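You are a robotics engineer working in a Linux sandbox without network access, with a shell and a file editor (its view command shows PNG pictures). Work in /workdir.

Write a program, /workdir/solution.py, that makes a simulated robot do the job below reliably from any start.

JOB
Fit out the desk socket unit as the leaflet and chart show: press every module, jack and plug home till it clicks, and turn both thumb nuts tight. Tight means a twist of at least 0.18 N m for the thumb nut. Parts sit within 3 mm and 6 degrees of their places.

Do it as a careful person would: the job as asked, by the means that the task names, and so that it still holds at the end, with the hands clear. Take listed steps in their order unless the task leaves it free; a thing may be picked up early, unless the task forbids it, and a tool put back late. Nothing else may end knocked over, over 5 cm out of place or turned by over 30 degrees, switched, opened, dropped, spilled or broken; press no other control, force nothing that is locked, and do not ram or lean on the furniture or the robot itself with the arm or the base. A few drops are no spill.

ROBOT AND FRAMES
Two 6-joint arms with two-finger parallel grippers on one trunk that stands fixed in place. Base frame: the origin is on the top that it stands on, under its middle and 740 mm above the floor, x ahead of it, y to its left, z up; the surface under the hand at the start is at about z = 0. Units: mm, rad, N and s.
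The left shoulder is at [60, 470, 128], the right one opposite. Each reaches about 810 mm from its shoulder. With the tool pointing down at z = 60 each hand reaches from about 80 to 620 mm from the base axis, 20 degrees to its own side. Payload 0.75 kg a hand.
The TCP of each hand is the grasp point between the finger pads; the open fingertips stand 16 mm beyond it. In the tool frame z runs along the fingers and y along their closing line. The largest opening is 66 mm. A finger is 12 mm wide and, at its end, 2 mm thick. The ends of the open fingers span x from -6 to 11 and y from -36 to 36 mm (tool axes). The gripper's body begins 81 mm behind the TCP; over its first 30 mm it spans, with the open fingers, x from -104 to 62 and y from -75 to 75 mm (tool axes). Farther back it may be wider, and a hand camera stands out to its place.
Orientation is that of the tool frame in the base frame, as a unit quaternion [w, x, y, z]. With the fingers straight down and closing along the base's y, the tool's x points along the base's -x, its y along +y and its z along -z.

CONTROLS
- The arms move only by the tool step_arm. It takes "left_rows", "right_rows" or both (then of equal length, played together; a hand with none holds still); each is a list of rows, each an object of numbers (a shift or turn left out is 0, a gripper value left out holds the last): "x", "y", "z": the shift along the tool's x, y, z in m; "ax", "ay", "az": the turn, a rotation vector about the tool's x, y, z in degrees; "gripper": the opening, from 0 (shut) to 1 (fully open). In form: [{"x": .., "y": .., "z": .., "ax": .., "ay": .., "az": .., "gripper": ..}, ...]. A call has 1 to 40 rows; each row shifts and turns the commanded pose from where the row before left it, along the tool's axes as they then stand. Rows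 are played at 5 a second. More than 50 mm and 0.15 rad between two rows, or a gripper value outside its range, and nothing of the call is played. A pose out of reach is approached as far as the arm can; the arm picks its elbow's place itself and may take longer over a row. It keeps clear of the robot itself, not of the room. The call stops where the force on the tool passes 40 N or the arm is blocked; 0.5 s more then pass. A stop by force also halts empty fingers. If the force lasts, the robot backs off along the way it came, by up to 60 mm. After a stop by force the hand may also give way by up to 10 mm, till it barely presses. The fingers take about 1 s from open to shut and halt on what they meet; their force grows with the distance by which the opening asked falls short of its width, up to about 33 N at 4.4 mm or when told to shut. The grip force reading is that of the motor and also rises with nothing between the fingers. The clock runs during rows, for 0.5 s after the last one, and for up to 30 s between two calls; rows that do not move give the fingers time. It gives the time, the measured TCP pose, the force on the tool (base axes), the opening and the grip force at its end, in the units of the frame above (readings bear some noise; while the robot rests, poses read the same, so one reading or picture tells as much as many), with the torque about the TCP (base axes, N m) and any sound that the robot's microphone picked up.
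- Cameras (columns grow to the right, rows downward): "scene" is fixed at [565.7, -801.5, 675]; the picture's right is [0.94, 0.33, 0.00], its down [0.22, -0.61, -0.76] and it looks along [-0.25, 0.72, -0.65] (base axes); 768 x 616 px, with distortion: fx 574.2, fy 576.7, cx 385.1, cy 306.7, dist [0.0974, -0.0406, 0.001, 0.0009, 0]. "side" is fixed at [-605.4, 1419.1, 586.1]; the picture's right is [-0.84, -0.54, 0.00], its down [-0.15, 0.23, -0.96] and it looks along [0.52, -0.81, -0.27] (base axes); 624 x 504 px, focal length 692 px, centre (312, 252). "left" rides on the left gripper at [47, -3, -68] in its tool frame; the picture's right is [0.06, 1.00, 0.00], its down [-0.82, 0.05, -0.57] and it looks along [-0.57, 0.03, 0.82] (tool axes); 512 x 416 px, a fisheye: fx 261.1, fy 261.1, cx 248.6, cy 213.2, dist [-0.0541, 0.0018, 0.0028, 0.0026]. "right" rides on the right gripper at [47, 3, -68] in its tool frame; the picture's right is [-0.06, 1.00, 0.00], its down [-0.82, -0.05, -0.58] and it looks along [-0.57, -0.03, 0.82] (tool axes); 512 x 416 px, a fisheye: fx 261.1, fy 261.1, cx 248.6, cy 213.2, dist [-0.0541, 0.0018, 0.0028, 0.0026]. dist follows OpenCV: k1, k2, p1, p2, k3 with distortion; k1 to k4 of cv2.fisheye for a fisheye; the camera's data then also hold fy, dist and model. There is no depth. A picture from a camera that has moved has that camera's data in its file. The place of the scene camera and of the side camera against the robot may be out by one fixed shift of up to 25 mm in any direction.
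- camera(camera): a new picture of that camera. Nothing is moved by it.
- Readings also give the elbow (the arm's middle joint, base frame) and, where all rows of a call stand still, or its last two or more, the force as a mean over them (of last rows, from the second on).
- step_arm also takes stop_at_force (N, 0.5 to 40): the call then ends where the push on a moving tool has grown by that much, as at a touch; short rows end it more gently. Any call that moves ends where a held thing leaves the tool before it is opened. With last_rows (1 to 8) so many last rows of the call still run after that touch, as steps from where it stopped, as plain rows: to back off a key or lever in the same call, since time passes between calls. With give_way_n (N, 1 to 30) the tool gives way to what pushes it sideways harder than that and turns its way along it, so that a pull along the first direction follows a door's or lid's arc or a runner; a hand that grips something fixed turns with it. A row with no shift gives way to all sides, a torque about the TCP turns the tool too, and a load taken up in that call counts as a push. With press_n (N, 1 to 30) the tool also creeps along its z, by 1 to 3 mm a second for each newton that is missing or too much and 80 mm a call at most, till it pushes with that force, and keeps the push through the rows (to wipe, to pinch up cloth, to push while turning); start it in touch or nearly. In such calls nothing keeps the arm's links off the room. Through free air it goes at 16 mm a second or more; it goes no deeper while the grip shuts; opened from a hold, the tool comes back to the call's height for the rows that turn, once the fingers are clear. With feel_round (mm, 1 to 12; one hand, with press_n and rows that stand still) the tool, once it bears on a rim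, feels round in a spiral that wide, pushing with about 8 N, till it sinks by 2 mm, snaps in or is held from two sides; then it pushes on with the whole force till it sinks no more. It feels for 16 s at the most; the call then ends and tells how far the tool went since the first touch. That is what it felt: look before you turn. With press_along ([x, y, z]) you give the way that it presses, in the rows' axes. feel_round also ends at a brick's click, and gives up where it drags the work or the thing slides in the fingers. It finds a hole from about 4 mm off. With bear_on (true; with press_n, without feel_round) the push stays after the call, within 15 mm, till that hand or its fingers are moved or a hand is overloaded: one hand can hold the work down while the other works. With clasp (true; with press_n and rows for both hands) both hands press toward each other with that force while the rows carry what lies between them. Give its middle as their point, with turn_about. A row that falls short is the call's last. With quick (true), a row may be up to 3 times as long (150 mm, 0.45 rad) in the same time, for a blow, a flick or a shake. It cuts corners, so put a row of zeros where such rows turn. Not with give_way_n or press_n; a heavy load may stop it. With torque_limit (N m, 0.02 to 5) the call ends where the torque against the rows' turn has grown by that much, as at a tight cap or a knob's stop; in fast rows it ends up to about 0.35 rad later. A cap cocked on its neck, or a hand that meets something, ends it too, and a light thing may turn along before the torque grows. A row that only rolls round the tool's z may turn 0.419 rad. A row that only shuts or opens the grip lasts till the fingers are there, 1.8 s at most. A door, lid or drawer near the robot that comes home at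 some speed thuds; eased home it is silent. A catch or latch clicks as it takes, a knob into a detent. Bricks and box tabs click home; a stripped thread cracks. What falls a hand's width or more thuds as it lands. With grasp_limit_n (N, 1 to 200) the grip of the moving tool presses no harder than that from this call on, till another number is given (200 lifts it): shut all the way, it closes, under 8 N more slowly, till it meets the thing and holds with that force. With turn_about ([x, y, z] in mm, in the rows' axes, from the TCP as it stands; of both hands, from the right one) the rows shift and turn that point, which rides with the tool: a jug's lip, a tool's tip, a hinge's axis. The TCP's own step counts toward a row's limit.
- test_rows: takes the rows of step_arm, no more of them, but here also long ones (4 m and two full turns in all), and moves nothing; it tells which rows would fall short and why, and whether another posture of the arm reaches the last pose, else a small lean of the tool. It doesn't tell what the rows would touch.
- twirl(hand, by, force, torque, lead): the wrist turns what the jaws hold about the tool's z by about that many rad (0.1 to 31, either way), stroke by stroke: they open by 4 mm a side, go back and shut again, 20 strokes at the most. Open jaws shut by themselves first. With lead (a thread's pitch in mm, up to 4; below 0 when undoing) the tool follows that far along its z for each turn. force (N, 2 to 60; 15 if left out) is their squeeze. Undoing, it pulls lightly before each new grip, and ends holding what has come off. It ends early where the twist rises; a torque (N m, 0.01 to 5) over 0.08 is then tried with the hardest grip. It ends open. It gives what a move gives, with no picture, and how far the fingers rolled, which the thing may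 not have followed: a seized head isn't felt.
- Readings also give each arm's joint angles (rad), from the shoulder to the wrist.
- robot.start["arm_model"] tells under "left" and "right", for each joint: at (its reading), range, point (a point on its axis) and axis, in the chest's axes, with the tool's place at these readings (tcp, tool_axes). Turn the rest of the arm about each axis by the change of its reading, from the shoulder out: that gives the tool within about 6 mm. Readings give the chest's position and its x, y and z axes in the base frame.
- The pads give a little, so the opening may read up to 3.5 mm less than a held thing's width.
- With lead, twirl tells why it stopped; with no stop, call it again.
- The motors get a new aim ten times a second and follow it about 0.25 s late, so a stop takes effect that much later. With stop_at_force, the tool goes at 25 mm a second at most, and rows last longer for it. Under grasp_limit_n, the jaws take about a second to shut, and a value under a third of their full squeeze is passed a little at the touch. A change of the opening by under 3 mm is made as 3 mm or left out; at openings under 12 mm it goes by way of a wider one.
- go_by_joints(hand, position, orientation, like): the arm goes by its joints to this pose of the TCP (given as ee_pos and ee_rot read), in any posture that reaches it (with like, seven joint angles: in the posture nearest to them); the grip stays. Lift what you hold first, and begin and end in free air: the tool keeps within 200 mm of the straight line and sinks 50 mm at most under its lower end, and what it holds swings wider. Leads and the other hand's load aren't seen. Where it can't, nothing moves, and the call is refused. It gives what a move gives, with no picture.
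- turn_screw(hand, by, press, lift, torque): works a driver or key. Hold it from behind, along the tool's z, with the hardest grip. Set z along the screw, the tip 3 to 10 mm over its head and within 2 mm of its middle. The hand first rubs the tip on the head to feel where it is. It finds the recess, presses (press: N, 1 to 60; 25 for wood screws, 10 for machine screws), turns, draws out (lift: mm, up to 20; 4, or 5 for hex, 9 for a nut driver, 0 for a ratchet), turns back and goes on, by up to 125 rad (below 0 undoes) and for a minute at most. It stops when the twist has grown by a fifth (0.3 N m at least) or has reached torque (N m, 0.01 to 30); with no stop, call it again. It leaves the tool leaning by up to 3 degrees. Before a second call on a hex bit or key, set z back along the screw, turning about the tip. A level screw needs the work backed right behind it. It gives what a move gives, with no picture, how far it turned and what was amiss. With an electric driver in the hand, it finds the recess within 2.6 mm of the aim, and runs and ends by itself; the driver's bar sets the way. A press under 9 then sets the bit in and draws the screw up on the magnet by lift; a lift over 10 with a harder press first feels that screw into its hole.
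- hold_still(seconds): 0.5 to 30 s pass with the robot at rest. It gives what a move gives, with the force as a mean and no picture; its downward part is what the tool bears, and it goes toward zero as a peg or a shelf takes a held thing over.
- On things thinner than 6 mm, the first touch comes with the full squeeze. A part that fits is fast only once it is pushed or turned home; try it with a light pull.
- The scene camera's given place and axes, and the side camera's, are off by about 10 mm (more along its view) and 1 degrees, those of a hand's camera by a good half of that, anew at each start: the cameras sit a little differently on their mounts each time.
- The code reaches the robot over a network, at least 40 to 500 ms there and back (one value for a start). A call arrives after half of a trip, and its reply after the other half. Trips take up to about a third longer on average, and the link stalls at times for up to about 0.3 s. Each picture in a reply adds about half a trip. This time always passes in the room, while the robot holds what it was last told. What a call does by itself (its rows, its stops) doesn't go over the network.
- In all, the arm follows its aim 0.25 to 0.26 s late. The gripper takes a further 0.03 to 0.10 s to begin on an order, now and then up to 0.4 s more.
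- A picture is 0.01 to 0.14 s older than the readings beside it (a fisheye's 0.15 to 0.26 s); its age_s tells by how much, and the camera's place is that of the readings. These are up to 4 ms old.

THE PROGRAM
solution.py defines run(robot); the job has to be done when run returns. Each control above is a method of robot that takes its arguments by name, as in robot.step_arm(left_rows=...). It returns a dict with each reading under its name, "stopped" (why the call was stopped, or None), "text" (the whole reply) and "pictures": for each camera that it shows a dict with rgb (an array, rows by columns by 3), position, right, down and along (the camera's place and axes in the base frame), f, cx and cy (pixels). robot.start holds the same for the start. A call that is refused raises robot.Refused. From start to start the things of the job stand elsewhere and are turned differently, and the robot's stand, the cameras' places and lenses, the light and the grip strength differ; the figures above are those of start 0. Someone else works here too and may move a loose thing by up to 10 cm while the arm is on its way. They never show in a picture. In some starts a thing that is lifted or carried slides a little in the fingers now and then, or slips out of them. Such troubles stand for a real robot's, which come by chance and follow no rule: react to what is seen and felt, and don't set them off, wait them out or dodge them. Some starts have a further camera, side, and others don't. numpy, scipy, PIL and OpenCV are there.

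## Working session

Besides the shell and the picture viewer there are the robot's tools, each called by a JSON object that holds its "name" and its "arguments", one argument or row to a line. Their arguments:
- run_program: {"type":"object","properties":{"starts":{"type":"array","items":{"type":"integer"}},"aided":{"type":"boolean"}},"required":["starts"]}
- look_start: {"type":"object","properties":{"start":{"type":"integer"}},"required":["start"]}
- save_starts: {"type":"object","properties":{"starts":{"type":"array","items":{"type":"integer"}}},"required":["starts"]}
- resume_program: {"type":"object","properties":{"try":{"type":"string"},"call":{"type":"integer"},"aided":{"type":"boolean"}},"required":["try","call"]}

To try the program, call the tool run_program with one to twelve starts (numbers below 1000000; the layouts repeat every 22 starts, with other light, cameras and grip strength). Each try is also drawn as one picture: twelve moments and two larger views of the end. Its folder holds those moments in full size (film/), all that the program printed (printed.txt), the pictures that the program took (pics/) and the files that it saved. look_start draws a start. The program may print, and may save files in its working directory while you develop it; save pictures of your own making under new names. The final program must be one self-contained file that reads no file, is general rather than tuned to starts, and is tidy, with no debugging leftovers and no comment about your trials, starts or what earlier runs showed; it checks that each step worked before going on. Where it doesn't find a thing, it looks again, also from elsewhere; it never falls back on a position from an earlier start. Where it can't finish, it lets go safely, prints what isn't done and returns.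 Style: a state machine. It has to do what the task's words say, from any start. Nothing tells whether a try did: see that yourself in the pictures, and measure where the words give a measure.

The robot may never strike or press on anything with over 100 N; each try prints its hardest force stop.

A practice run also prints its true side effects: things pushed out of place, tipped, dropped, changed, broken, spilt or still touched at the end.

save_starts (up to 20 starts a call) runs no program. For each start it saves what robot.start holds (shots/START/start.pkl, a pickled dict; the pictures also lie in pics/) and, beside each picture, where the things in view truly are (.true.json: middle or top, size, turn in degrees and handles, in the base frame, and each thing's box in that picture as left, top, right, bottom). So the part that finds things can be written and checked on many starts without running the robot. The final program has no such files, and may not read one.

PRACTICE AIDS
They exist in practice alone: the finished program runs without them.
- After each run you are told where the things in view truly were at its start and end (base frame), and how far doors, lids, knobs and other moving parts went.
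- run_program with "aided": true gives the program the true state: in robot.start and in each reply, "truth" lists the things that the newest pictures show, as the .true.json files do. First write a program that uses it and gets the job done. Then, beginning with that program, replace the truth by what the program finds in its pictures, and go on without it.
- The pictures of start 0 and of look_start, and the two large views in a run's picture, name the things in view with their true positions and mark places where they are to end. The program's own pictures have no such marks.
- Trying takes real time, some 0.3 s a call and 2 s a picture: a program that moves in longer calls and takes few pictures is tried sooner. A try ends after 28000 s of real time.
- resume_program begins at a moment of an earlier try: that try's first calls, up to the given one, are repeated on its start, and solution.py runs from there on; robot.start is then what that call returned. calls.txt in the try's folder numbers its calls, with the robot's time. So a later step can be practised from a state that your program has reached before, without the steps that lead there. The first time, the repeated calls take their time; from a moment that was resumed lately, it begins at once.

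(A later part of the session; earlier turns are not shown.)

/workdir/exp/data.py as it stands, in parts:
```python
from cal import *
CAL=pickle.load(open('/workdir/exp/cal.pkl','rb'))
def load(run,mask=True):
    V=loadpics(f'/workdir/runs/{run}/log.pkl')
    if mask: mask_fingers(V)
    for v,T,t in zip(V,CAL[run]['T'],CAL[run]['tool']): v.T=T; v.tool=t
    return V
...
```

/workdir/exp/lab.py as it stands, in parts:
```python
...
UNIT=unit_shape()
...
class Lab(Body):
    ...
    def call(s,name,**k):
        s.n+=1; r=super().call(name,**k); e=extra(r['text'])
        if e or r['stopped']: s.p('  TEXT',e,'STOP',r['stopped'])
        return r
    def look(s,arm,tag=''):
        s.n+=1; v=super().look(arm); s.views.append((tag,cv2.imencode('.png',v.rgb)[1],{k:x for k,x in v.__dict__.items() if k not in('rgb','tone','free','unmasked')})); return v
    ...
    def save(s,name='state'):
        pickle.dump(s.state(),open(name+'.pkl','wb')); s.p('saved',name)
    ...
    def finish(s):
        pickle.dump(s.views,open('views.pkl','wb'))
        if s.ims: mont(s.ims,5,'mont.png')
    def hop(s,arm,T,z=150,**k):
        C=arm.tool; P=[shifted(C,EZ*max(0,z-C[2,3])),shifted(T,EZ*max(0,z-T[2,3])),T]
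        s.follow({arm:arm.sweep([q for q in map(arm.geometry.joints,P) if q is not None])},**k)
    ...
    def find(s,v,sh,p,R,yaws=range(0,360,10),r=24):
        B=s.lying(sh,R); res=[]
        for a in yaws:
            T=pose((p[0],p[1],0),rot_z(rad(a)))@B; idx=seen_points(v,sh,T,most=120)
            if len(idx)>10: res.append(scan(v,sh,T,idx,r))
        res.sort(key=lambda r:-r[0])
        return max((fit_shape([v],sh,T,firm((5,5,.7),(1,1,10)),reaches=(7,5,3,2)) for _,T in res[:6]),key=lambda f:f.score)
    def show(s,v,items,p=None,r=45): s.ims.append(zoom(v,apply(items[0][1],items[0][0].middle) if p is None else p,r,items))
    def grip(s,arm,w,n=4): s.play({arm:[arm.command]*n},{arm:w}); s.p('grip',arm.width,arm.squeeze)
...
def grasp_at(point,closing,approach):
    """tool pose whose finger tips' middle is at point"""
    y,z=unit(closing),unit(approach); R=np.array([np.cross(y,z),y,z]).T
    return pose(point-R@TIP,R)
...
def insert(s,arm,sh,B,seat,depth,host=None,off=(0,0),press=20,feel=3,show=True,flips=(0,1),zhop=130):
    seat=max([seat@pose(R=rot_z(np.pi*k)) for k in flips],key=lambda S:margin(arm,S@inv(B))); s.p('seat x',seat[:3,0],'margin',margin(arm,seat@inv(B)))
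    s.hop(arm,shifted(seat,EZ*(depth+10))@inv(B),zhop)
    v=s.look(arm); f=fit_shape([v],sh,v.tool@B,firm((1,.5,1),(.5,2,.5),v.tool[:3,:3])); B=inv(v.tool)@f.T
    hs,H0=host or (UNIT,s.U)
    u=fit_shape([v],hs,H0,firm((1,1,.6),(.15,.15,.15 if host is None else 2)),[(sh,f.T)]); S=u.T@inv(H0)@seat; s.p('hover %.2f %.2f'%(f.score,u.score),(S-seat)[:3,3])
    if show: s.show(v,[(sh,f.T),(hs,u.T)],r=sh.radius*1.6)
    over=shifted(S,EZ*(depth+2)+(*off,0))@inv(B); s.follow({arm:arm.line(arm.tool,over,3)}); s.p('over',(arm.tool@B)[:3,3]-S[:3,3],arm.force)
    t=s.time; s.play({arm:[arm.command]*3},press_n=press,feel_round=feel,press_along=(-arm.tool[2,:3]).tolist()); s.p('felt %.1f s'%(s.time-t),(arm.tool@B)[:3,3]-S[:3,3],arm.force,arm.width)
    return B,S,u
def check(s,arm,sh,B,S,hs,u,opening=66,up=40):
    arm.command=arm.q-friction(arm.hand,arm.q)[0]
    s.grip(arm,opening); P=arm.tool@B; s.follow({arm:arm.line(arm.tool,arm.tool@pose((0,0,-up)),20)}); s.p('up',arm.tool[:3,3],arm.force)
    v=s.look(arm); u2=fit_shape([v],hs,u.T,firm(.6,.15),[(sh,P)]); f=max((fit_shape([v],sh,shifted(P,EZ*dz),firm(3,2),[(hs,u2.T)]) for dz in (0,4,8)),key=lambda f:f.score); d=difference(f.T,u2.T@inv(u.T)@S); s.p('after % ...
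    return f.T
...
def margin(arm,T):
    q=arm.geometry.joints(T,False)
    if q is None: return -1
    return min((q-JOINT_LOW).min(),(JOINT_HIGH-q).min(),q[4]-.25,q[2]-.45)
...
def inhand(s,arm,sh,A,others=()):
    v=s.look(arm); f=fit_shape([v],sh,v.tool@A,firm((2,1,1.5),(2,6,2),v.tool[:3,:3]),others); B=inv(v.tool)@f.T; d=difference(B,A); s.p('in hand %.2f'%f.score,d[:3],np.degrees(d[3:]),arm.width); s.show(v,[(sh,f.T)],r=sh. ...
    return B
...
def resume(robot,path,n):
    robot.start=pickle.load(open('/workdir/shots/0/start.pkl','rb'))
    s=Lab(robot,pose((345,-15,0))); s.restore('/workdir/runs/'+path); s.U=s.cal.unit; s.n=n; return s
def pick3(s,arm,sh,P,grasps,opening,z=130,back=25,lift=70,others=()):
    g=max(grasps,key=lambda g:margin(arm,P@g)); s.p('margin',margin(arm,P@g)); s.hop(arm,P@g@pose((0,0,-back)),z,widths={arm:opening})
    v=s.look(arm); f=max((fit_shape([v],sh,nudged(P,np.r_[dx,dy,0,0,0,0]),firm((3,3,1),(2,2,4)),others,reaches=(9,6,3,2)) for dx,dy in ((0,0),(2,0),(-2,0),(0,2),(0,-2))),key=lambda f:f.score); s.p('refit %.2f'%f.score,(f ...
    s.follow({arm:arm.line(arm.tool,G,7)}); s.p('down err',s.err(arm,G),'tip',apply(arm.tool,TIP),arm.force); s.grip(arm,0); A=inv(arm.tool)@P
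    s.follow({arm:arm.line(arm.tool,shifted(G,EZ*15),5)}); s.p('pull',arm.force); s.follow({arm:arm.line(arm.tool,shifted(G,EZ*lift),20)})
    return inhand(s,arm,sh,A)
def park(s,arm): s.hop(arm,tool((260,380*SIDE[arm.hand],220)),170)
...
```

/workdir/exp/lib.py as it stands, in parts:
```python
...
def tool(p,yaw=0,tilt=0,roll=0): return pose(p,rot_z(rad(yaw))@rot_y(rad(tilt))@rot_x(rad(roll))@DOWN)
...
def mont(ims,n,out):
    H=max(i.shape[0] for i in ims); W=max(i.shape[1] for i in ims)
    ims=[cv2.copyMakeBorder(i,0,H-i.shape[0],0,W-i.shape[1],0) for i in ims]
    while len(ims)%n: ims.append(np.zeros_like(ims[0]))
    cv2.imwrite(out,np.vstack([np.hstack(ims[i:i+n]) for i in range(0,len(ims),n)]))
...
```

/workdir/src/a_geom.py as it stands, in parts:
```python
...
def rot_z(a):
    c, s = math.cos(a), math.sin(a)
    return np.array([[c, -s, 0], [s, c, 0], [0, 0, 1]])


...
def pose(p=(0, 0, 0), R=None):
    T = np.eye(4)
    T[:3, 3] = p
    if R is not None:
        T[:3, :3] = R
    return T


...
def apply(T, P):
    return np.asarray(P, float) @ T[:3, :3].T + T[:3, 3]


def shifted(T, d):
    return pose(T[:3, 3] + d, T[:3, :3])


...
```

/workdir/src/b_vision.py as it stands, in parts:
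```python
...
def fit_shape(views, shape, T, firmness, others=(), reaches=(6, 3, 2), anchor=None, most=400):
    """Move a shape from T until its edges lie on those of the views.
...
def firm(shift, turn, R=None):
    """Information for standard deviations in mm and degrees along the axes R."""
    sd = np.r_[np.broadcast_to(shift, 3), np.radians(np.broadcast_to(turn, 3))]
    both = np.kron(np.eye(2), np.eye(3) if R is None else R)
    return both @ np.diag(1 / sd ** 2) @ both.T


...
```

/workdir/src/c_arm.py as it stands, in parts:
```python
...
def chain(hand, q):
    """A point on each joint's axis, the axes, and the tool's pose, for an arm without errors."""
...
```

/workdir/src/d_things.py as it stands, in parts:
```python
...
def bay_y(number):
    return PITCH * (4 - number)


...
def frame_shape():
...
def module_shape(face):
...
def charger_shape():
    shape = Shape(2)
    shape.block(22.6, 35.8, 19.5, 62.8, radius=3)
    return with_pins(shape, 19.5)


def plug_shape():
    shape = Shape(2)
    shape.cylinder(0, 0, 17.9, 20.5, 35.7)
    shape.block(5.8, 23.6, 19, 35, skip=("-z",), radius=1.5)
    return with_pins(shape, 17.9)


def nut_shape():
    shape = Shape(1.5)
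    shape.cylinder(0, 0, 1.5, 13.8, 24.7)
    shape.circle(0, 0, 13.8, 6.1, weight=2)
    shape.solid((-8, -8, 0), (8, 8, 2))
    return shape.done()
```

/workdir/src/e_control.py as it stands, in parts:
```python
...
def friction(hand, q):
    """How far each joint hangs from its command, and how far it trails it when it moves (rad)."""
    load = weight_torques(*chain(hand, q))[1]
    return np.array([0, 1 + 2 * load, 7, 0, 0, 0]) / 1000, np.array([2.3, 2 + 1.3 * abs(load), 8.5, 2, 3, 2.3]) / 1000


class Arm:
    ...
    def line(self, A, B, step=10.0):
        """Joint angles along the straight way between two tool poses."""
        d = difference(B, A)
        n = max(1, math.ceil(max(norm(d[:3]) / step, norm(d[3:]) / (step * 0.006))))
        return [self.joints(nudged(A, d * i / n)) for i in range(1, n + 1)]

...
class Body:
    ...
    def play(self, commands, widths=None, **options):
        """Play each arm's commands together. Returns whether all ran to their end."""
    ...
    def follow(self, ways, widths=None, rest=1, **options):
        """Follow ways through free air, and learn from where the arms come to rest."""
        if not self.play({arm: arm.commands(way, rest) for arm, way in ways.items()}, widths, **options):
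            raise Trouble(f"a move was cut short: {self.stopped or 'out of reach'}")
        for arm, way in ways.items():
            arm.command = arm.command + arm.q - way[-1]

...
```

```bash
cd /workdir && cat >> exp/lab.py <<'E'
KJ=np.array([60,265,227,40,60,10.])
def bearing(arm,q,point,force):
    p,a,T=chain(arm.hand,q); return np.cross(a,point-p)@force/1000/KJ
def push(s,arm,point,force,n=3,rest=2):
    """straight push from where the arm is"""
    q=arm.q; c=q-friction(arm.hand,q)[0]+bearing(arm,q,point,force)
    s.play({arm:[arm.command+(c-arm.command)*k for k in np.arange(1,n+1)/n]+[c]*rest})
E
cat > solution.py <<'E'
import sys; sys.path.insert(0,'/workdir/exp')
from lab import *
def run(robot):
    late=robot.start['t']>400
    s=resume(robot,*(('015_start0/receiver.pkl',226) if late else ('018_start0/frame.pkl',68))); L,R=s.L,s.R
    try:
        W=lambda x,y,z=0: apply(s.U,(x-345,y+15,z))
        top=lambda z,ax=EY:[grasp_at(np.array([0,0,z]),g*ax,-EZ) for g in (1,-1)]
        def tipped(z,ts,axes): return [grasp_at(np.array([0,0,z]),g*ax,-EZ*math.cos(rad(t))+np.cross(EZ,ax)*math.sin(rad(t))) for g in (1,-1) for t in ts for ax in axes]
        if late:
            point=apply(s.U,(0,96,94)); G=max([grasp_at(point,g*EY,-EZ) for g in (1,-1)],key=lambda T:margin(L,T)); s.hop(L,shifted(G,EZ*8),170,widths={L:0})
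            s.follow({L:L.line(L.tool,shifted(G,EZ*1),3)})
            for f in (5,10,20,28,34,38,0): push(s,L,point,-EZ*f); s.p('push',f,apply(L.tool,TIP)-point,L.force)
            s.follow({L:L.line(L.tool,shifted(L.tool,EZ*40),20)})
            for P,z,w in ((s.U@pose((11.5,0,41)),35,28),(s.U@pose((0,96,31)),45,50)):
                g=max(top(z),key=lambda g:margin(L,P@g)); s.hop(L,shifted(P@g,EZ*25),170,widths={L:w}); s.follow({L:L.line(L.tool,P@g,7)}); s.grip(L,0); z0=L.tool[:3,3]
                for f in (4,7,10,14,18,24):
                    push(s,L,L.tool[:3,3],EZ*f); s.p('pull',f,L.tool[:3,3]-z0,L.force)
                    if (L.tool[:3,3]-z0)[2]>3: break
                s.follow({L:[L.q]})
                for f in (5,10,15,20,26): push(s,L,apply(L.tool,(0,0,50)),-EZ*f); s.p('push',f,L.tool[:3,3]-z0,L.force)
                push(s,L,z0,EZ*0); s.grip(L,w); s.follow({L:L.line(L.tool,shifted(L.tool,EZ*40),20)})
            park(s,L)
        else:
            sh=nut_shape(); P=pose((159.9,-359.4,0),rot_z(rad(48)))
            B=pick3(s,R,sh,P,tipped(5,(20,-20),[EY]),40,z=100)
            S=max([s.U@pose((0,-STUD_Y,48),rot_z(rad(a))) for a in (0,180)],key=lambda S:-abs((S@inv(B))[0,2]+1)); s.hop(R,shifted(S,EZ*26)@inv(B),130); B=inhand(s,R,sh,B); v=s.look(R); u=fit_shape([v],UNIT,s.U,firm(1,.2),[(sh,v.tool@B),(frame_shape(),s.U@pose((0,0,38)))]); S=u.T@inv(s.U)@S
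            s.follow({R:R.line(R.tool,shifted(S,EZ*16)@inv(B),3)}); at=lambda:(R.tool@B)[:3,3]-S[:3,3]; s.p('over',u.score,at(),R.force); s.save('over')
            t=s.time; s.play({R:[R.command]*3},press_n=6,feel_round=3,press_along=(-R.tool[2,:3]).tolist()); s.p('felt %.1f'%(s.time-t),at(),R.force); v=s.look(R); s.show(v,[(sh,v.tool@B)],r=30); s.save('felt')
            P=R.tool@B; R.command=R.q.copy(); s.grip(R,40); s.follow({R:R.line(R.tool,shifted(R.tool,EZ*30),10)})
            G=S@pose((0,0,0),rot_z(np.pi))@top(0)[0]; G=max([pose(S[:3,3],s.U[:3,:3])@g for g in top(0)],key=lambda T:margin(R,T)); s.hop(R,shifted(G,EZ*45),0); v=s.look(R); f=fit_shape([v],sh,P,firm(2,3)); s.p('nut on stud',f.score,f.T[:3,3]-S[:3,3],f.T[:3,2]); s.show(v,[(sh,f.T)],r=30)
            G=shifted(G,f.T[:3,3]-S[:3,3]+EZ*5); s.follow({R:R.line(R.tool,G,7)}); B=inv(R.tool)@f.T; s.save('ready')
            for i in range(4):
                t=s.time; s.call('twirl',hand='right',by=6.3,force=15,torque=0.25,lead=1.0); s.p('twirl %.1f'%(s.time-t),at(),R.force,R.torque,R.width,R.q); v=s.look(R); s.show(v,[(sh,v.tool@B)],r=30)
            R.command=R.q.copy(); s.grip(R,66); s.follow({R:R.line(R.tool,shifted(R.tool,EZ*50),20)})
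            hs=module_shape('socket'); s.hop(R,tool(W(464,-457,90)),130); v=s.look(R); H=s.find(v,hs,W(464,-457),np.eye(3),range(0,180,10)).T; sh=plug_shape()
            B=pick3(s,R,sh,pose((158.44,-13.2,0),rot_z(rad(87.7))),tipped(25,(20,-20),[EX]),30,z=170); s.save('plug'); pickle.dump((B,H),open('B.pkl','wb'))
            B,S,u=insert(s,R,sh,B,H@pose((0,0,24)),18,host=(hs,H),press=10,zhop=170)
            for f in (10,15,20,26,32): push(s,R,(R.tool@B)[:3,3],-EZ*f); s.p('more',f,(R.tool@B)[:3,3]-S[:3,3],R.force)
            push(s,R,S[:3,3],EZ*0); check(s,R,sh,B,S,hs,u,36); park(s,R)
    finally: s.finish()
E
```

```text
(no output)
```

{"name": "resume_program", "arguments": {
  "try": "015_start0",
  "call": 226,
  "aided": true
}}

```text
start 0: the program ran to its end; ended at 730 s after 42 calls; force stops 1, the hardest at 40 N; side effects: none; picture: runs/020_start0/film.png
truly, at the start (base frame, mm): top frame middle [445.0, -15.0, 17.0], turned -90.0 degrees; switch module middle [444.0, -270.0, 24.0], turned -92.0 degrees; socket module middle [434.0, 233.0, 21.0], turned 162.0 degrees; socket module middle [464.0, -457.0, 21.0], turned 51.0 degrees; charging module middle [73.0, 151.0, 21.0], turned -139.0 degrees; jack carrier middle [453.0, -371.0, 21.0], turned -135.0 degrees; jack carrier middle [415.0, 333.0, 21.0], turned 125.0 degrees; blank module middle [104.0, 253.0, 21.0], turned -152.0 degrees; network jack middle [339.0, 371.0, 9.0], turned 66.0 degrees; video jack middle [292.0, 197.0, 9.0], turned 101.0 degrees; network jack middle [198.0, 174.0, 9.0], turned 64.0 degrees; audio jack middle [142.0, -95.0, 9.0], turned -145.0 degrees; memory stick middle [235.0, 5.0, 40.0], turned -90.0 degrees; receiver dongle middle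 [283.0, -248.0, 4.0], turned 116.0 degrees; video dongle middle [235.0, -95.0, 50.0], turned -90.0 degrees; phone charger middle [322.0, -352.0, 12.0], turned 32.0 degrees
truly, at the end (base frame, mm): top frame middle [445.0, -15.0, 17.0], turned -90.0 degrees; switch module middle [444.0, -270.0, 24.0], turned -92.0 degrees; socket module middle [345.0, 81.0, 29.0], turned 90.0 degrees; socket module middle [344.0, -159.0, 47.0], turned 90.0 degrees; charging module middle [345.0, -15.0, 29.0], turned -90.0 degrees; jack carrier middle [345.0, -63.0, 29.0], turned -90.0 degrees; jack carrier middle [345.0, 129.0, 29.0], turned 89.0 degrees; blank module middle [104.0, 253.0, 21.0], turned -152.0 degrees; network jack middle [339.0, 371.0, 9.0], turned 66.0 degrees; video jack middle [357.0, -63.0, 47.0], turned 90.0 degrees; network jack middle [198.0, 174.0, 9.0], turned 64.0 degrees; audio jack middle [142.0, -95.0, 9.0], turned -145.0 degrees; memory stick middle [356.0, -15.0, 66.0], turned 89.0 degrees; receiver dongle middle [334.0, -15.0, 57.0], turned 90.0 degrees; video dongle middle [357.0, -64.0, 87.0], turned 90.0 degrees; phone charger middle [345.0, 81.0, 63.0], turned -90.0 degrees
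```

{"name": "resume_program", "arguments": {
  "try": "018_start0",
  "call": 68,
  "aided": true
}}

```text
start 0: the program ran to its end; ended at 441 s after 51 calls; force stops 1, the hardest at 41 N; side effects: none; picture: runs/021_start0/film.png
truly, at the start (base frame, mm): top frame middle [445.0, -15.0, 17.0], turned -90.0 degrees; switch module middle [444.0, -270.0, 24.0], turned -92.0 degrees; socket module middle [434.0, 233.0, 21.0], turned 162.0 degrees; socket module middle [464.0, -457.0, 21.0], turned 51.0 degrees; charging module middle [73.0, 151.0, 21.0], turned -139.0 degrees; jack carrier middle [453.0, -371.0, 21.0], turned -135.0 degrees; jack carrier middle [415.0, 333.0, 21.0], turned 125.0 degrees; blank module middle [104.0, 253.0, 21.0], turned -152.0 degrees; network jack middle [339.0, 371.0, 9.0], turned 66.0 degrees; video jack middle [292.0, 197.0, 9.0], turned 101.0 degrees; network jack middle [198.0, 174.0, 9.0], turned 64.0 degrees; audio jack middle [142.0, -95.0, 9.0], turned -145.0 degrees; memory stick middle [235.0, 5.0, 40.0], turned -90.0 degrees; receiver dongle middle [283.0, -248.0, 4.0], turned 116.0 degrees; video dongle middle [235.0, -95.0, 50.0], turned -90.0 degrees; phone charger middle [322.0, -352.0, 12.0], turned 32.0 degrees
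truly, at the end (base frame, mm): top frame middle [346.0, -14.0, 43.0], turned -90.0 degrees; switch module middle [444.0, -270.0, 24.0], turned -92.0 degrees; socket module middle [434.0, 233.0, 21.0], turned 162.0 degrees; socket module middle [472.0, -457.0, 21.0], turned 52.0 degrees; charging module middle [73.0, 151.0, 21.0], turned -139.0 degrees; jack carrier middle [345.0, -63.0, 29.0], turned -90.0 degrees; jack carrier middle [415.0, 333.0, 21.0], turned 125.0 degrees; blank module middle [104.0, 253.0, 21.0], turned -152.0 degrees; network jack middle [339.0, 371.0, 9.0], turned 66.0 degrees; video jack middle [292.0, 197.0, 9.0], turned 101.0 degrees; network jack middle [198.0, 174.0, 9.0], turned 64.0 degrees; audio jack middle [142.0, -95.0, 9.0], turned -145.0 degrees; memory stick middle [235.0, 5.0, 40.0], turned -90.0 degrees; receiver dongle middle [283.0, -248.0, 4.0], turned 116.0 degrees; video dongle middle [235.0, -95.0, 50.0], turned -90.0 degrees; phone charger middle [322.0, -352.0, 12.0], turned 32.0 degrees
```

```bash
cd /workdir && cut -c1-140 runs/020_start0/log.txt; echo; cut -c1-330 runs/021_start0/log.txt; python -c "
import cv2,numpy as np
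i=np.vstack([cv2.imread('runs/021_start0/mont.png')]); cv2.imwrite('v/a.png',cv2.resize(i,None,fx=.85,fy=.85,interpolation=cv2.INTER_AREA))"
```

```text
229 639 push 5 [1.56 0.09 1.44] [-0.5 -0.1  4. ]
230 641 push 10 [ 1.48 -0.05  1.32] [ 2.1 -1.  12.9]
231 643 push 20 [1.02 0.05 1.03] [ 0.8 -0.3 20.3]
232 645 push 28 [0.88 0.02 0.83] [ 2.  -1.9 31.2]
233 647 push 34 [ 0.93 -0.09  0.73] [ 3.4 -3.6 39.4]
234 648   TEXT stopped in row 2 (left hand): the force on the tool passed its limit at 40 N (the readings are from after the stop); the comm
234 648 push 38 [0.76 1.27 1.38] [-0.8  1.2  0.9]
235 650 push 0 [1.25 0.19 2.53] [ 0.9 -1.  -1.6]
239 664 grip 16.9 33.3
240 666   TEXT heard: pop STOP None
240 666 pull 4 [-0.21 -0.39  6.9 ] [ 1.7 -4.   1.7]
242 670 push 5 [-0.31 -0.38  6.4 ] [ 0.5 -1.3  0.7]
243 672 push 10 [-0.01 -0.17  6.1 ] [ 2.5 -2.8  6.5]
244 674 push 15 [-0.3   0.06  4.01] [ 0.7 -1.7  8.9]
245 676 push 20 [-0.51 -0.02  3.09] [ 0.6 -1.3 16.2]
246 678   TEXT heard: snap STOP None
246 678 push 26 [-0.6  -0.07 -0.82] [ 5.3 -8.3 21.2]
248 682 grip 28.1 0.0
252 696 grip 34.9 32.8
253 698 pull 4 [-0.1 -0.   0.1] [ 1.6 -1.2 -6.3]
254 700 pull 7 [-0.1  0.   0.1] [  1.1  -0.6 -10.8]
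255 702 pull 10 [-0.1  0.1  0.2] [  1.9  -0.5 -11.8]
256 704 pull 14 [-0.1  0.1  0.3] [  1.   -0.8 -13.5]
257 706 pull 18 [0.18 0.3  0.98] [  0.    0.8 -14.2]
258 708 pull 24 [0.28 0.2  2.07] [ -1.4   2.2 -16.9]
260 712 push 5 [0.08 0.09 2.26] [ 1.9 -3.3  2.7]
261 714 push 10 [-0.02  0.19  2.16] [ 2.5 -3.7 10.6]
262 716 push 15 [-0.14  0.28  1.85] [ 3.2 -6.2 13. ]
263 718 push 20 [-0.34  0.59  0.06] [ 3.6 -6.  15.5]
264 720 push 26 [-0.55  0.68 -0.14] [ 4.5 -5.7 25.8]
266 724 grip 50.0 0.1

68 0 margin 0.11804898107042572
70 203 refit 0.75 [-0.34  0.81  1.92]
71 206 down err [0.69 0.07 0.58 0.15 0.12 0.24] tip [ 160.26 -358.49    7.5 ] [0.9 0.8 0.9]
72 208 grip 24.5 33.1
73 210 pull [ 0.3  0.  -1. ]
75 212 in hand 0.72 [ 0.76  0.13 -0.92] [ 0.51 -0.42  0.18] 24.5
77 217 in hand 0.75 [0.12 0.11 0.97] [-0.39  3.8  -0.11] 24.5
79 221 over 0.6806026731125621 [ 0.49 -0.04 17.63] [0.7 0.1 1.4]
79 221 saved over
80 227   TEXT the right tool went since the first touch: [-1.3, 0.3, -8.1] | stopped in row 3 (right hand): it sank and bears again, or is held from two sides; the commanded pose is now the measured one STOP stopped in row 3 (right hand): it sank and bears again, or is held from two sides; the commanded pose is now the measured 
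80 227 felt 6.5 [-0.4   0.58  9.61] [-1.  -0.3  0.3]
81 227 saved felt
82 230 grip 40.3 0.0
85 235 nut on stud 0.6751321654141541 [0.56 0.7  7.77] [-0.03 -0.02  1.  ]
86 238 saved ready
87 274   TEXT fingers rolled: 6.301 | strokes: 4 STOP None
87 274 twirl 35.8 [-3.44  0.23 -0.84] [-0.3  0.  -1.4] [ 0.04 -0.03  0.04] 58.7 [ 0.76  0.24  1.82 -0.02  1.11  0.83]
89 306   TEXT fingers rolled: 6.301 | strokes: 4 STOP None
89 306 twirl 32.3 [-3.22  0.5  -0.78] [-1.   0.3 -0.6] [-0.04  0.05 -0.01] 38.5 [ 0.76  0.24  1.81 -0.02  1.12  0.83]
91 337   TEXT fingers rolled: 6.301 | strokes: 4 STOP None
91 337 twirl 30.9 [-2.96  0.45 -1.27] [ 0.6  0.4 -0.4] [-0.06  0.08  0.02] 38.5 [ 0.76  0.24  1.81 -0.02  1.12  0.82]
93 368   TEXT fingers rolled: 6.301 | strokes: 4 STOP None
93 368 twirl 31.2 [-3.    0.68 -1.78] [-0.6  0.3 -0.4] [-0.04  0.02  0.  ] 38.5 [ 0.75  0.24  1.81 -0.01  1.12  0.82]
95 371 grip 65.5 0.0
98 377 margin 0.12688363472080844
100 384 refit 0.78 [ 0.23 -0.31  0.03]
101 387 down err [ 0.09  0.95  0.06  0.07 -0.07 -0.05] tip [158.44 -12.31  25.07] [ 0.3  1.  -0.4]
102 389 grip 4.7 32.9
103 391 pull [1.8 4.3 0.1]
105 393 in hand 0.86 [ 0.22  1.53 -0.15] [ 0.82  0.92 -0.39] 4.7
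105 393 saved plug
105 393 seat x [-0.78  0.62  0.  ] margin 0.6429890052835872
107 400 hover 0.80 0.87 [ 0.31  0.39 -0.14]
108 403 over [ 0.5   0.78 20.79] [-0.3  0.1  0. ]
109 421   TEXT the right tool went since the first touch: [-0.6, 1.1, -0.2] STOP None
109 421 felt 17.9 s [ 2.5   1.96 19.61] [-7.  -0.5  9.2] 4.7
110 423 more 10 [ 4.65  2.36 19.31] [-7.1 -0.7 24.5]
111 425 more 15 [ 6.2   2.55 19.21] [-6.5 -0.4 32.3]
112 427 more 20 [ 8.36  3.13 18.71] [-6.3  0.  34.6]
113 429 more 26 [11.34  4.16 17.71] [-8.3 -1.8 36.2]
114 431   TEXT stopped in row 3 (right hand): the force on the tool passed its limit at 41 N (the readings are from after the stop); the commanded pose is now the measured one STOP stopped in row 3 (right hand): the force on the tool passed its limit at 41 N (the readings are from after the stop); the commanded pose is now the m
114 431 more 32 [11.99  4.3  17.52] [-1.9 -0.2  4. ]
116 435 grip 35.6 0.0
117 437 up [ 492.22 -431.34  126.51] [2.1 0.6 0.4]
118 437 after 0.75 [11.74  3.66 21.25] [ 2.24 -2.53  1.4 ]
```

View /workdir/v/a.png

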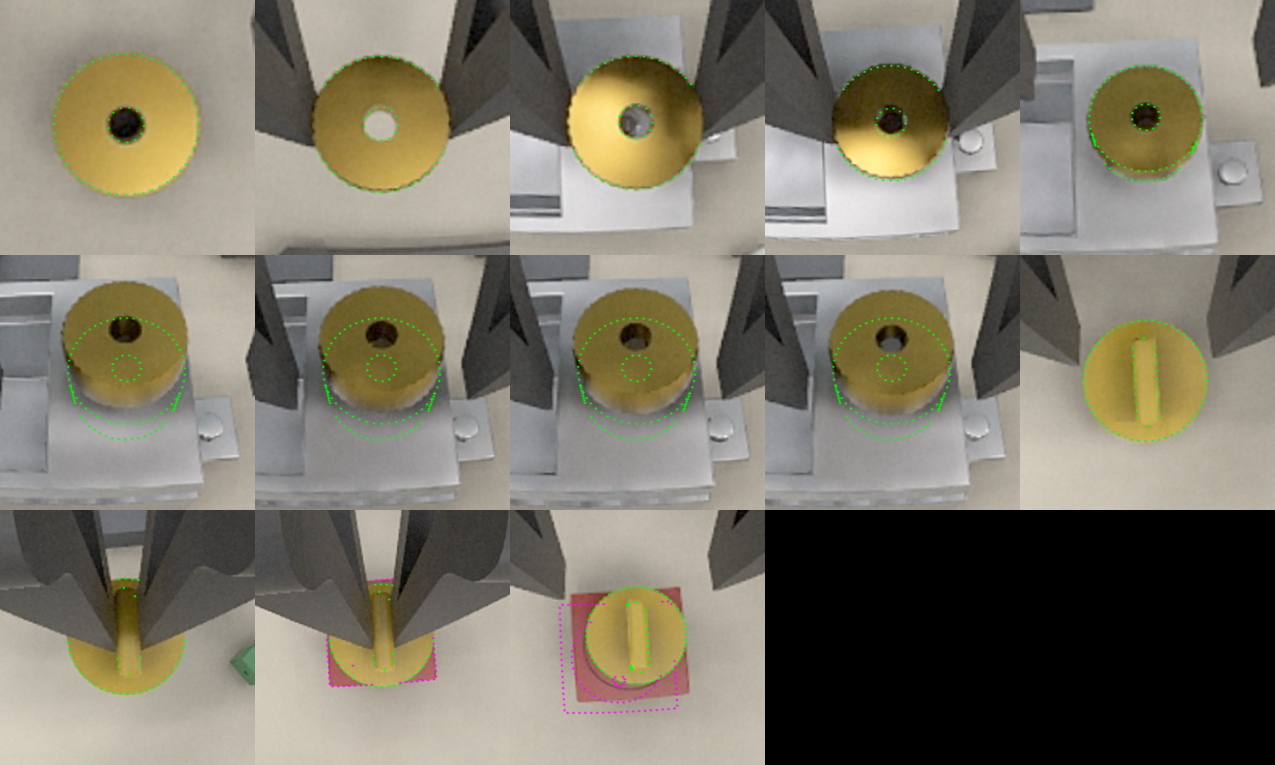

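```bash
cd /workdir && grep TEXT runs/020_start0/log.txt | cut -c1-400; cat > solution.py <<'E'
import sys; sys.path.insert(0,'/workdir/exp')
from lab import *
def run(robot):
    s=resume(robot,'021_start0/ready.pkl',86); L,R=s.L,s.R; sh=nut_shape(); S=s.U@pose((0,-STUD_Y,48))
    at=lambda:apply(R.tool,TIP*(0,0,1))-S[:3,3]
    try:
        s.p('start',at()); s.grip(R,0); s.p('shut',at())
        P=shifted(S,EZ*8)
        for by,lead in ((1.5,None),(1.5,None),(1.5,1.0),(1.5,1.0),(12.6,1.0),(12.6,1.0),(12.6,1.0),(12.6,1.0),(12.6,1.0),(3,1.0)):
            t=s.time; s.call('twirl',hand='right',by=by,force=15,torque=0.25,**({'lead':lead} if lead else {})); s.p('twirl %.1f'%(s.time-t),at(),R.force,R.torque,R.width,R.q[5]); v=s.look(R)
            f=max((fit_shape([v],sh,shifted(P,-EZ*d),firm((1,1,2),1)) for d in (0,2)),key=lambda f:f.score); P=f.T; s.p('nut %.2f'%f.score,P[:3,3]-S[:3,3])
            if by>2: s.show(v,[(sh,P)],r=30)
    finally: s.finish()
E
```

```text
234 648   TEXT stopped in row 2 (left hand): the force on the tool passed its limit at 40 N (the readings are from after the stop); the commanded pose is now the measured one STOP stopped in row 2 (left hand): the force on the tool passed its limit at 40 N (the readings are from after the stop); the commanded pose is now the measured one
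240 666   TEXT heard: pop STOP None
246 678   TEXT heard: snap STOP None
```

{"name": "resume_program", "arguments": {
  "try": "021_start0",
  "call": 86,
  "aided": true
}}

```text
start 0: the program ran to its end; ended at 517 s after 21 calls; force stops 0; side effects: sk frame is still touched; sk nut1 is still touched; picture: runs/022_start0/film.png
truly, at the start (base frame, mm): top frame middle [445.0, -15.0, 17.0], turned -90.0 degrees; switch module middle [444.0, -270.0, 24.0], turned -92.0 degrees; socket module middle [434.0, 233.0, 21.0], turned 162.0 degrees; socket module middle [464.0, -457.0, 21.0], turned 51.0 degrees; charging module middle [73.0, 151.0, 21.0], turned -139.0 degrees; jack carrier middle [453.0, -371.0, 21.0], turned -135.0 degrees; jack carrier middle [415.0, 333.0, 21.0], turned 125.0 degrees; blank module middle [104.0, 253.0, 21.0], turned -152.0 degrees; network jack middle [339.0, 371.0, 9.0], turned 66.0 degrees; video jack middle [292.0, 197.0, 9.0], turned 101.0 degrees; network jack middle [198.0, 174.0, 9.0], turned 64.0 degrees; audio jack middle [142.0, -95.0, 9.0], turned -145.0 degrees; memory stick middle [235.0, 5.0, 40.0], turned -90.0 degrees; receiver dongle middle [283.0, -248.0, 4.0], turned 116.0 degrees; video dongle middle [235.0, -95.0, 50.0], turned -90.0 degrees; phone charger middle [322.0, -352.0, 12.0], turned 32.0 degrees
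truly, at the end (base frame, mm): top frame middle [345.0, -14.0, 43.0], turned -90.0 degrees; switch module middle [444.0, -270.0, 24.0], turned -92.0 degrees; socket module middle [434.0, 233.0, 21.0], turned 162.0 degrees; socket module middle [464.0, -457.0, 21.0], turned 51.0 degrees; charging module middle [73.0, 151.0, 21.0], turned -139.0 degrees; jack carrier middle [345.0, -63.0, 29.0], turned -90.0 degrees; jack carrier middle [415.0, 333.0, 21.0], turned 125.0 degrees; blank module middle [104.0, 253.0, 21.0], turned -152.0 degrees; network jack middle [339.0, 371.0, 9.0], turned 66.0 degrees; video jack middle [292.0, 197.0, 9.0], turned 101.0 degrees; network jack middle [198.0, 174.0, 9.0], turned 64.0 degrees; audio jack middle [142.0, -95.0, 9.0], turned -145.0 degrees; memory stick middle [235.0, 5.0, 40.0], turned -90.0 degrees; receiver dongle middle [283.0, -248.0, 4.0], turned 116.0 degrees; video dongle middle [235.0, -95.0, 50.0], turned -90.0 degrees; phone charger middle [322.0, -352.0, 12.0], turned 32.0 degrees
```

```bash
cd /workdir && cut -c1-330 runs/022_start0/log.txt; cat runs/022_start0/printed.txt | head
```

```text
86 0 start [ 2.66 -0.63 12.74]
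87 237 grip 24.5 33.5
87 237 shut [ 3.47 -0.56 12.22]
88 244   TEXT fingers rolled: 1.501 | strokes: 2 STOP None
88 244 twirl 7.4 [-0.17 -2.39 11.91] [3.3 2.6 0.2] [-0.09  0.05  0.06] 38.9 2.313826357619705
89 244 nut 0.66 [-0.75 -0.56  7.17]
90 267   TEXT fingers rolled: 1.501 | strokes: 2 STOP None
90 267 twirl 23.0 [-1.61 -0.03 11.7 ] [-0.2  0.4  1.1] [-0.05  0.03  0.02] 38.5 1.722202814747061
91 267 nut 0.59 [-0.22 -0.67  6.92]
92 283   TEXT fingers rolled: 1.501 | strokes: 2 STOP None
92 283 twirl 15.7 [-2.    0.62 11.31] [ 0.4  2.3 -0.2] [-0.12  0.08  0.  ] 38.5 2.1745425296750605
93 283 nut 0.67 [-0.41 -0.57  6.56]
94 299   TEXT fingers rolled: 1.501 | strokes: 2 STOP None
94 299 twirl 15.9 [-1.87  1.27 11.11] [0.9 1.2 1.2] [-0.1   0.07  0.03] 38.5 2.6224567086439095
95 299 nut 0.75 [-1.13 -0.33  6.79]
96 361   TEXT fingers rolled: 12.601 | strokes: 6 STOP None
96 361 twirl 62.5 [ 0.71 -0.03  8.27] [ 1.1  1.2 -0.1] [-0.01  0.01  0.02] 38.5 -0.5186445741846089
97 361 nut 0.54 [0.06 0.73 5.82]
98 415   TEXT fingers rolled: 12.601 | strokes: 6 STOP None
98 415 twirl 53.5 [ 0.92 -0.02  6.76] [ 0.2  0.7 -0.7] [ 0.06 -0.09  0.02] 38.5 -0.5006488214125638
99 415 nut 0.56 [0.1  0.92 3.35]
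100 474   TEXT fingers rolled: 8.5 | strokes: 5 | stopped: the twist at the wrist rose to the torque asked for STOP the twist at the wrist rose to the torque asked for
100 474 twirl 59.2 [-0.32 -0.79  6.32] [-0.2 -0.2  1.2] [-0.07  0.   -0.02] 65.9 1.1911351109949793
101 474 nut 0.65 [ 0.18 -0.41  1.69]
102 509   TEXT fingers rolled: 1.047 | strokes: 1 | stopped: the grip shut on nothing STOP the grip shut on nothing
102 509 twirl 34.6 [9.18 7.58 0.76] [-0.7 -0.5  1.3] [-0.01  0.   -0.15] 43.2 -0.8620429467273127
103 509 nut 0.28 [ 0.32  0.26 -0.68]
104 512   TEXT fingers rolled: 0.0 | strokes: 0 | stopped: the jaws are shut, and hold nothing STOP the jaws are shut, and hold nothing
104 512 twirl 3.6 [9.3  7.04 0.77] [-2.3 -2.1  1.7] [-0.04 -0.07 -0.12] 42.8 -0.8410819874808155
105 512 nut 0.32 [ 0.55  0.35 -1.96]
106 516   TEXT fingers rolled: 0.0 | strokes: 0 | stopped: the jaws are shut, and hold nothing STOP the jaws are shut, and hold nothing
106 516 twirl 3.6 [9.3  6.67 1.06] [-2.  -1.7  0.4] [-0.02 -0.06 -0.1 ] 42.8 -0.825488265181711
107 516 nut 0.31 [ 0.43  0.14 -0.56]
```

```bash
cd /workdir && ls runs/003_start0/pics runs/003_start0; python - <<'E'
import cv2,glob,numpy as np
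f=sorted(glob.glob('/workdir/runs/003_start0/pics/*.png'))
ims=[cv2.resize(cv2.imread(x),(256,208)) for x in f]
for i,x in zip(ims,f): cv2.putText(i,x.split('/')[-1][:9],(5,20),0,.6,(0,0,255),2)
while len(ims)%5: ims.append(ims[0]*0)
cv2.imwrite('/workdir/v/a.png',np.vstack([np.hstack(ims[i:i+5]) for i in range(0,len(ims),5)]))
E
```

```text
runs/003_start0:
calls.txt
film
film.png
pics
printed.txt
solution.py

runs/003_start0/pics:
000_left.json
000_left.png
000_right.json
000_right.png
000_scene.json
000_scene.png
000_side.json
000_side.png
002_left.json
002_left.png
006_right.json
006_right.png
008_right.json
008_right.png
011_right.json
011_right.png
015_left.json
015_left.png
017_left.json
017_left.png
020_left.json
020_left.png
022_left.json
022_left.png
025_left.json
025_left.png
027_left.json
027_left.png
030_left.json
030_left.png
032_left.json
032_left.png
035_left.json
035_left.png
036_scene.json
036_scene.png
```

View /workdir/v/a.png

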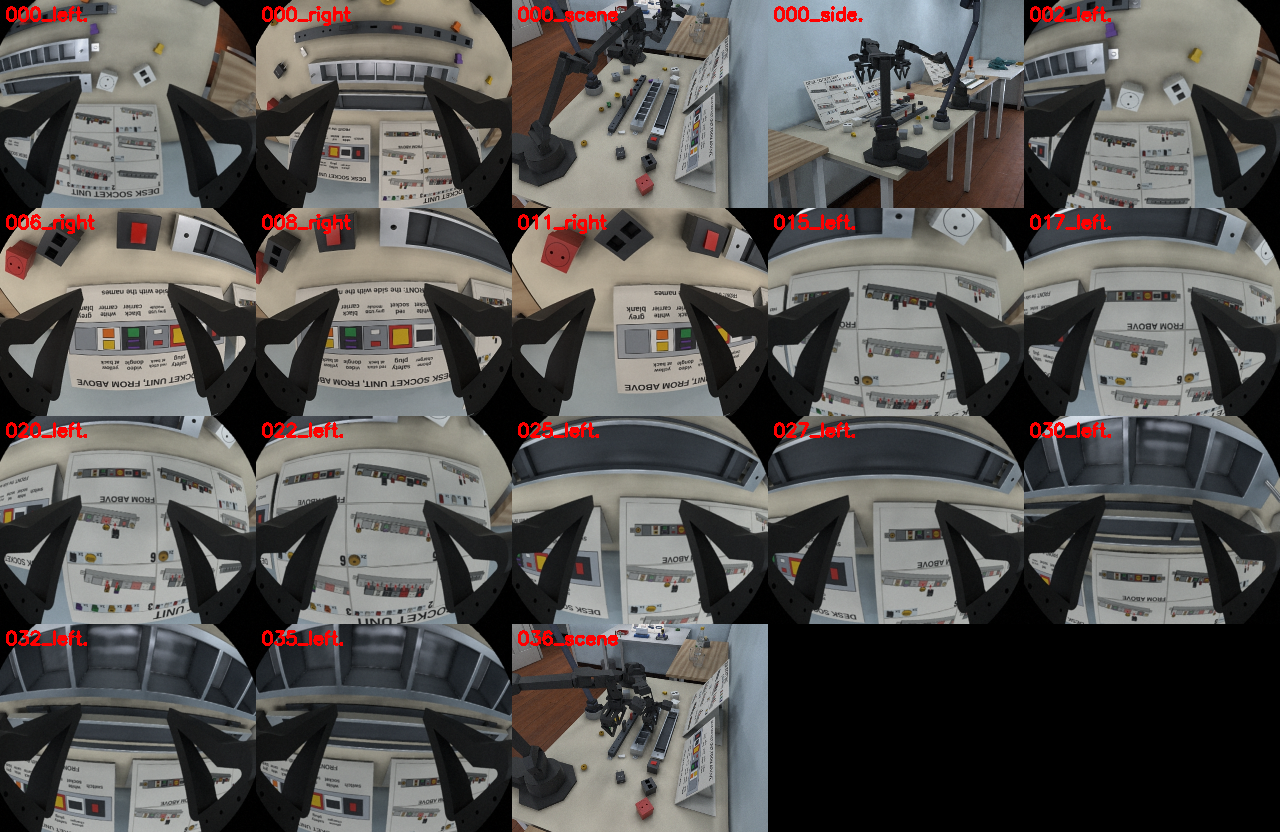

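```bash
cd /workdir && python - <<'E'
import cv2,numpy as np
a=cv2.rotate(cv2.imread('runs/003_start0/pics/008_right.png')[140:400,80:480],cv2.ROTATE_180)
b=cv2.rotate(cv2.imread('runs/003_start0/pics/022_left.png')[60:400,60:460],cv2.ROTATE_180)
g=lambda i:(255*(i/255.)**.7).astype(np.uint8)
a=cv2.resize(g(a),None,fx=2,fy=2,interpolation=cv2.INTER_CUBIC); b=cv2.resize(g(b),None,fx=2,fy=2,interpolation=cv2.INTER_CUBIC)
a=cv2.copyMakeBorder(a,0,b.shape[0]-a.shape[0],0,0,0)
cv2.imwrite('v/a.png',np.hstack([a,b]))
E
```

```text
(no output)
```

View /workdir/v/a.png

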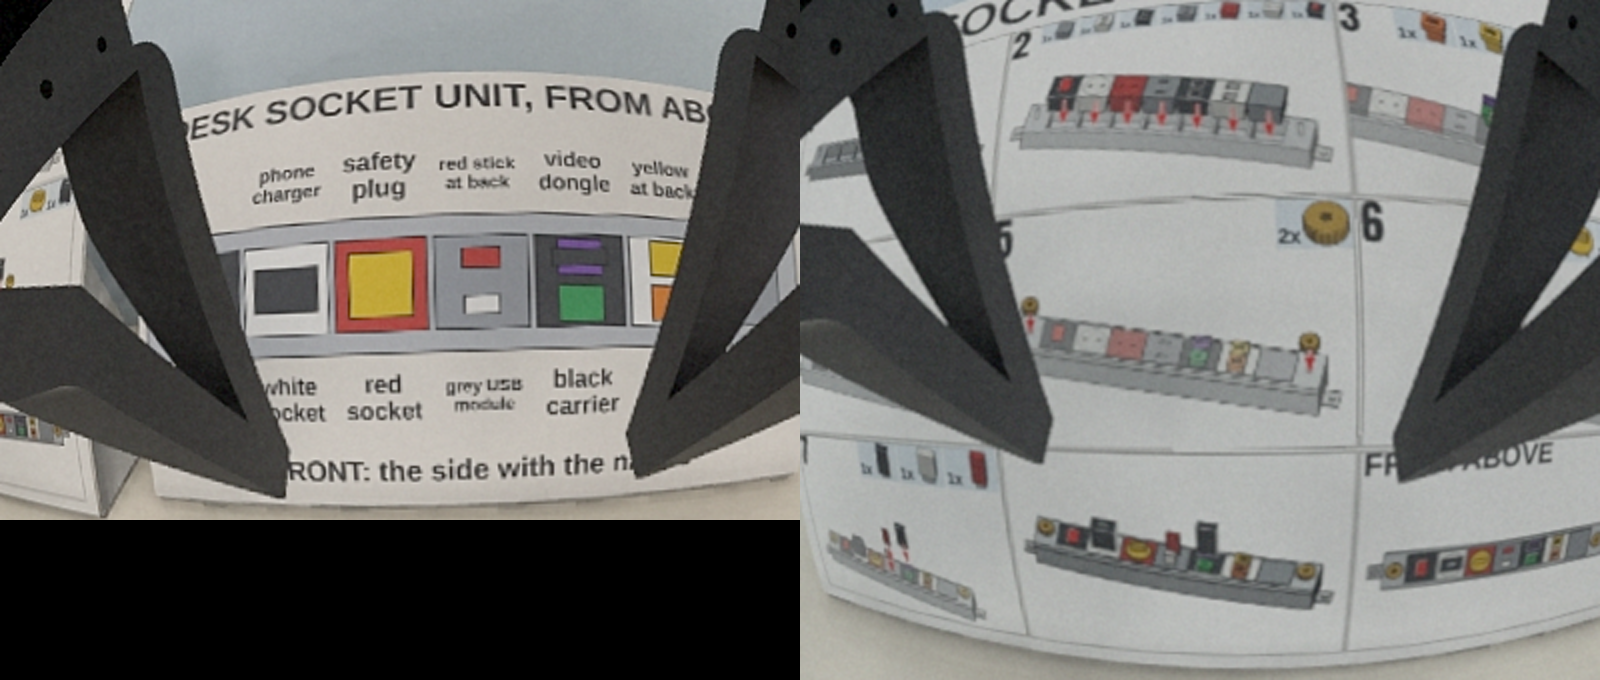

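```bash
cd /workdir && cat >> exp/lab.py <<'E'
def finger_press(s,arm,point,forces,z=170):
    G=max([grasp_at(point,g*EY,-EZ) for g in (1,-1)],key=lambda T:margin(arm,T)); s.hop(arm,shifted(G,EZ*8),z,widths={arm:0})
    s.follow({arm:arm.line(arm.tool,shifted(G,EZ*1),3)})
    for f in forces+(0,): push(s,arm,point,-EZ*f); s.p('fingers',f,apply(arm.tool,TIP)-point,arm.force)
    s.follow({arm:arm.line(arm.tool,shifted(arm.tool,EZ*40),20)})
E
cat > solution.py <<'E'
import sys; sys.path.insert(0,'/workdir/exp')
from lab import *
def run(robot):
    s=resume(robot,'014_start0/handed.pkl',182); L,R=s.L,s.R
    try:
        sh=charger_shape(); B=pickle.load(open('/workdir/runs/014_start0/B.pkl','rb')); B=inhand(s,L,sh,B@pose((0,0,-2))); B=inhand(s,L,sh,B)
        hs=module_shape('socket'); H=s.U@pose((0,bay_y(2),8))
        B,S,u=insert(s,L,sh,B,H@pose((0,0,22.5)),19.5,host=(hs,H),press=10,zhop=170,flips=(0,),feel=4)
        for f in (8,14,20,26): push(s,L,(L.tool@B)[:3,3],-EZ*f); s.p('more',f,(L.tool@B)[:3,3]-S[:3,3],L.force)
        push(s,L,S[:3,3],EZ*0); P=check(s,L,sh,B,S,hs,u,50); finger_press(s,L,apply(P,(0,0,63)),(8,16,24,30))
    finally: s.finish()
E
```

```text
(no output)
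```

{"name": "resume_program", "arguments": {
  "try": "014_start0",
  "call": 182,
  "aided": true
}}

```text
start 0: the program crashed; ended at 473 s after 3 calls; force stops 3, the hardest at 46 N; side effects: none; picture: runs/023_start0/film.png
truly, at the start (base frame, mm): top frame middle [445.0, -15.0, 17.0], turned -90.0 degrees; switch module middle [444.0, -270.0, 24.0], turned -92.0 degrees; socket module middle [434.0, 233.0, 21.0], turned 162.0 degrees; socket module middle [464.0, -457.0, 21.0], turned 51.0 degrees; charging module middle [73.0, 151.0, 21.0], turned -139.0 degrees; jack carrier middle [453.0, -371.0, 21.0], turned -135.0 degrees; jack carrier middle [415.0, 333.0, 21.0], turned 125.0 degrees; blank module middle [104.0, 253.0, 21.0], turned -152.0 degrees; network jack middle [339.0, 371.0, 9.0], turned 66.0 degrees; video jack middle [292.0, 197.0, 9.0], turned 101.0 degrees; network jack middle [198.0, 174.0, 9.0], turned 64.0 degrees; audio jack middle [142.0, -95.0, 9.0], turned -145.0 degrees; memory stick middle [235.0, 5.0, 40.0], turned -90.0 degrees; receiver dongle middle [283.0, -248.0, 4.0], turned 116.0 degrees; video dongle middle [235.0, -95.0, 50.0], turned -90.0 degrees; phone charger middle [322.0, -352.0, 12.0], turned 32.0 degrees
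truly, at the end (base frame, mm): top frame middle [445.0, -15.0, 17.0], turned -90.0 degrees; switch module middle [444.0, -270.0, 24.0], turned -92.0 degrees; socket module middle [345.0, 81.0, 29.0], turned 90.0 degrees; socket module middle [344.0, -159.0, 47.0], turned 90.0 degrees; charging module middle [73.0, 151.0, 21.0], turned -139.0 degrees; jack carrier middle [345.0, -63.0, 29.0], turned -90.0 degrees; jack carrier middle [345.0, 129.0, 29.0], turned 89.0 degrees; blank module middle [104.0, 253.0, 21.0], turned -152.0 degrees; network jack middle [339.0, 371.0, 9.0], turned 66.0 degrees; video jack middle [357.0, -63.0, 47.0], turned 90.0 degrees; network jack middle [198.0, 174.0, 9.0], turned 64.0 degrees; audio jack middle [142.0, -95.0, 9.0], turned -145.0 degrees; memory stick middle [235.0, 24.0, 33.0], turned 94.0 degrees; receiver dongle middle [283.0, -248.0, 4.0], turned 116.0 degrees; video dongle middle [235.0, -95.0, 50.0], turned -92.0 degrees; phone charger middle [322.0, -352.0, 12.0], turned 32.0 degrees
Traceback (most recent call last):
  File "solution.py", line 8, in run
    B,S,u=insert(s,L,sh,B,H@pose((0,0,22.5)),19.5,host=(hs,H),press=10,zhop=170,flips=(0,),feel=4)
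          ~~~~~~^^^^^^^^^^^^^^^^^^^^^^^^^^^^^^^^^^^^^^^^^^^^^^^^^^^^^^^^^^^^^^^^^^^^^^^^^^^^^^^^^^
  File "/workdir/exp/lab.py", line 82, in insert
    s.hop(arm,shifted(seat,EZ*(depth+10))@inv(B),zhop)
    ~~~~~^^^^^^^^^^^^^^^^^^^^^^^^^^^^^^^^^^^^^^^^^^^^^
  File "/workdir/exp/lab.py", line 35, in hop
    s.follow({arm:arm.sweep([q for q in map(arm.geometry.joints,P) if q is not None])},**k)
    ~~~~~~~~^^^^^^^^^^^^^^^^^^^^^^^^^^^^^^^^^^^^^^^^^^^^^^^^^^^^^^^^^^^^^^^^^^^^^^^^^^^^^^^
  File "/workdir/src/e_control.py", line 137, in follow
    raise Trouble(f"a move was cut short: {self.stopped or 'out of reach'}")
lib.Trouble: a move was cut short: stopped in row 3 (left hand): the force on the tool passed its limit at 40 N (the readings are from after the stop); the commanded pose is now the measured one
```

```bash
cd /workdir && cut -c1-200 runs/023_start0/log.txt
```

```text
183 0 in hand 0.09 [ 0.6  -0.26  0.12] [ 0.24  0.42 -0.71] 34.9
184 0 in hand 0.13 [ 0.53  0.24 -0.78] [ 0.27  0.23 -0.4 ] 34.9
184 0 seat x [1.   0.01 0.  ] margin 0.3869902735654128
185 472   TEXT stopped in row 3 (left hand): the force on the tool passed its limit at 40 N (the readings are from after the stop); the commanded pose is now the measured one STOP stopped in row 3 (le
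```

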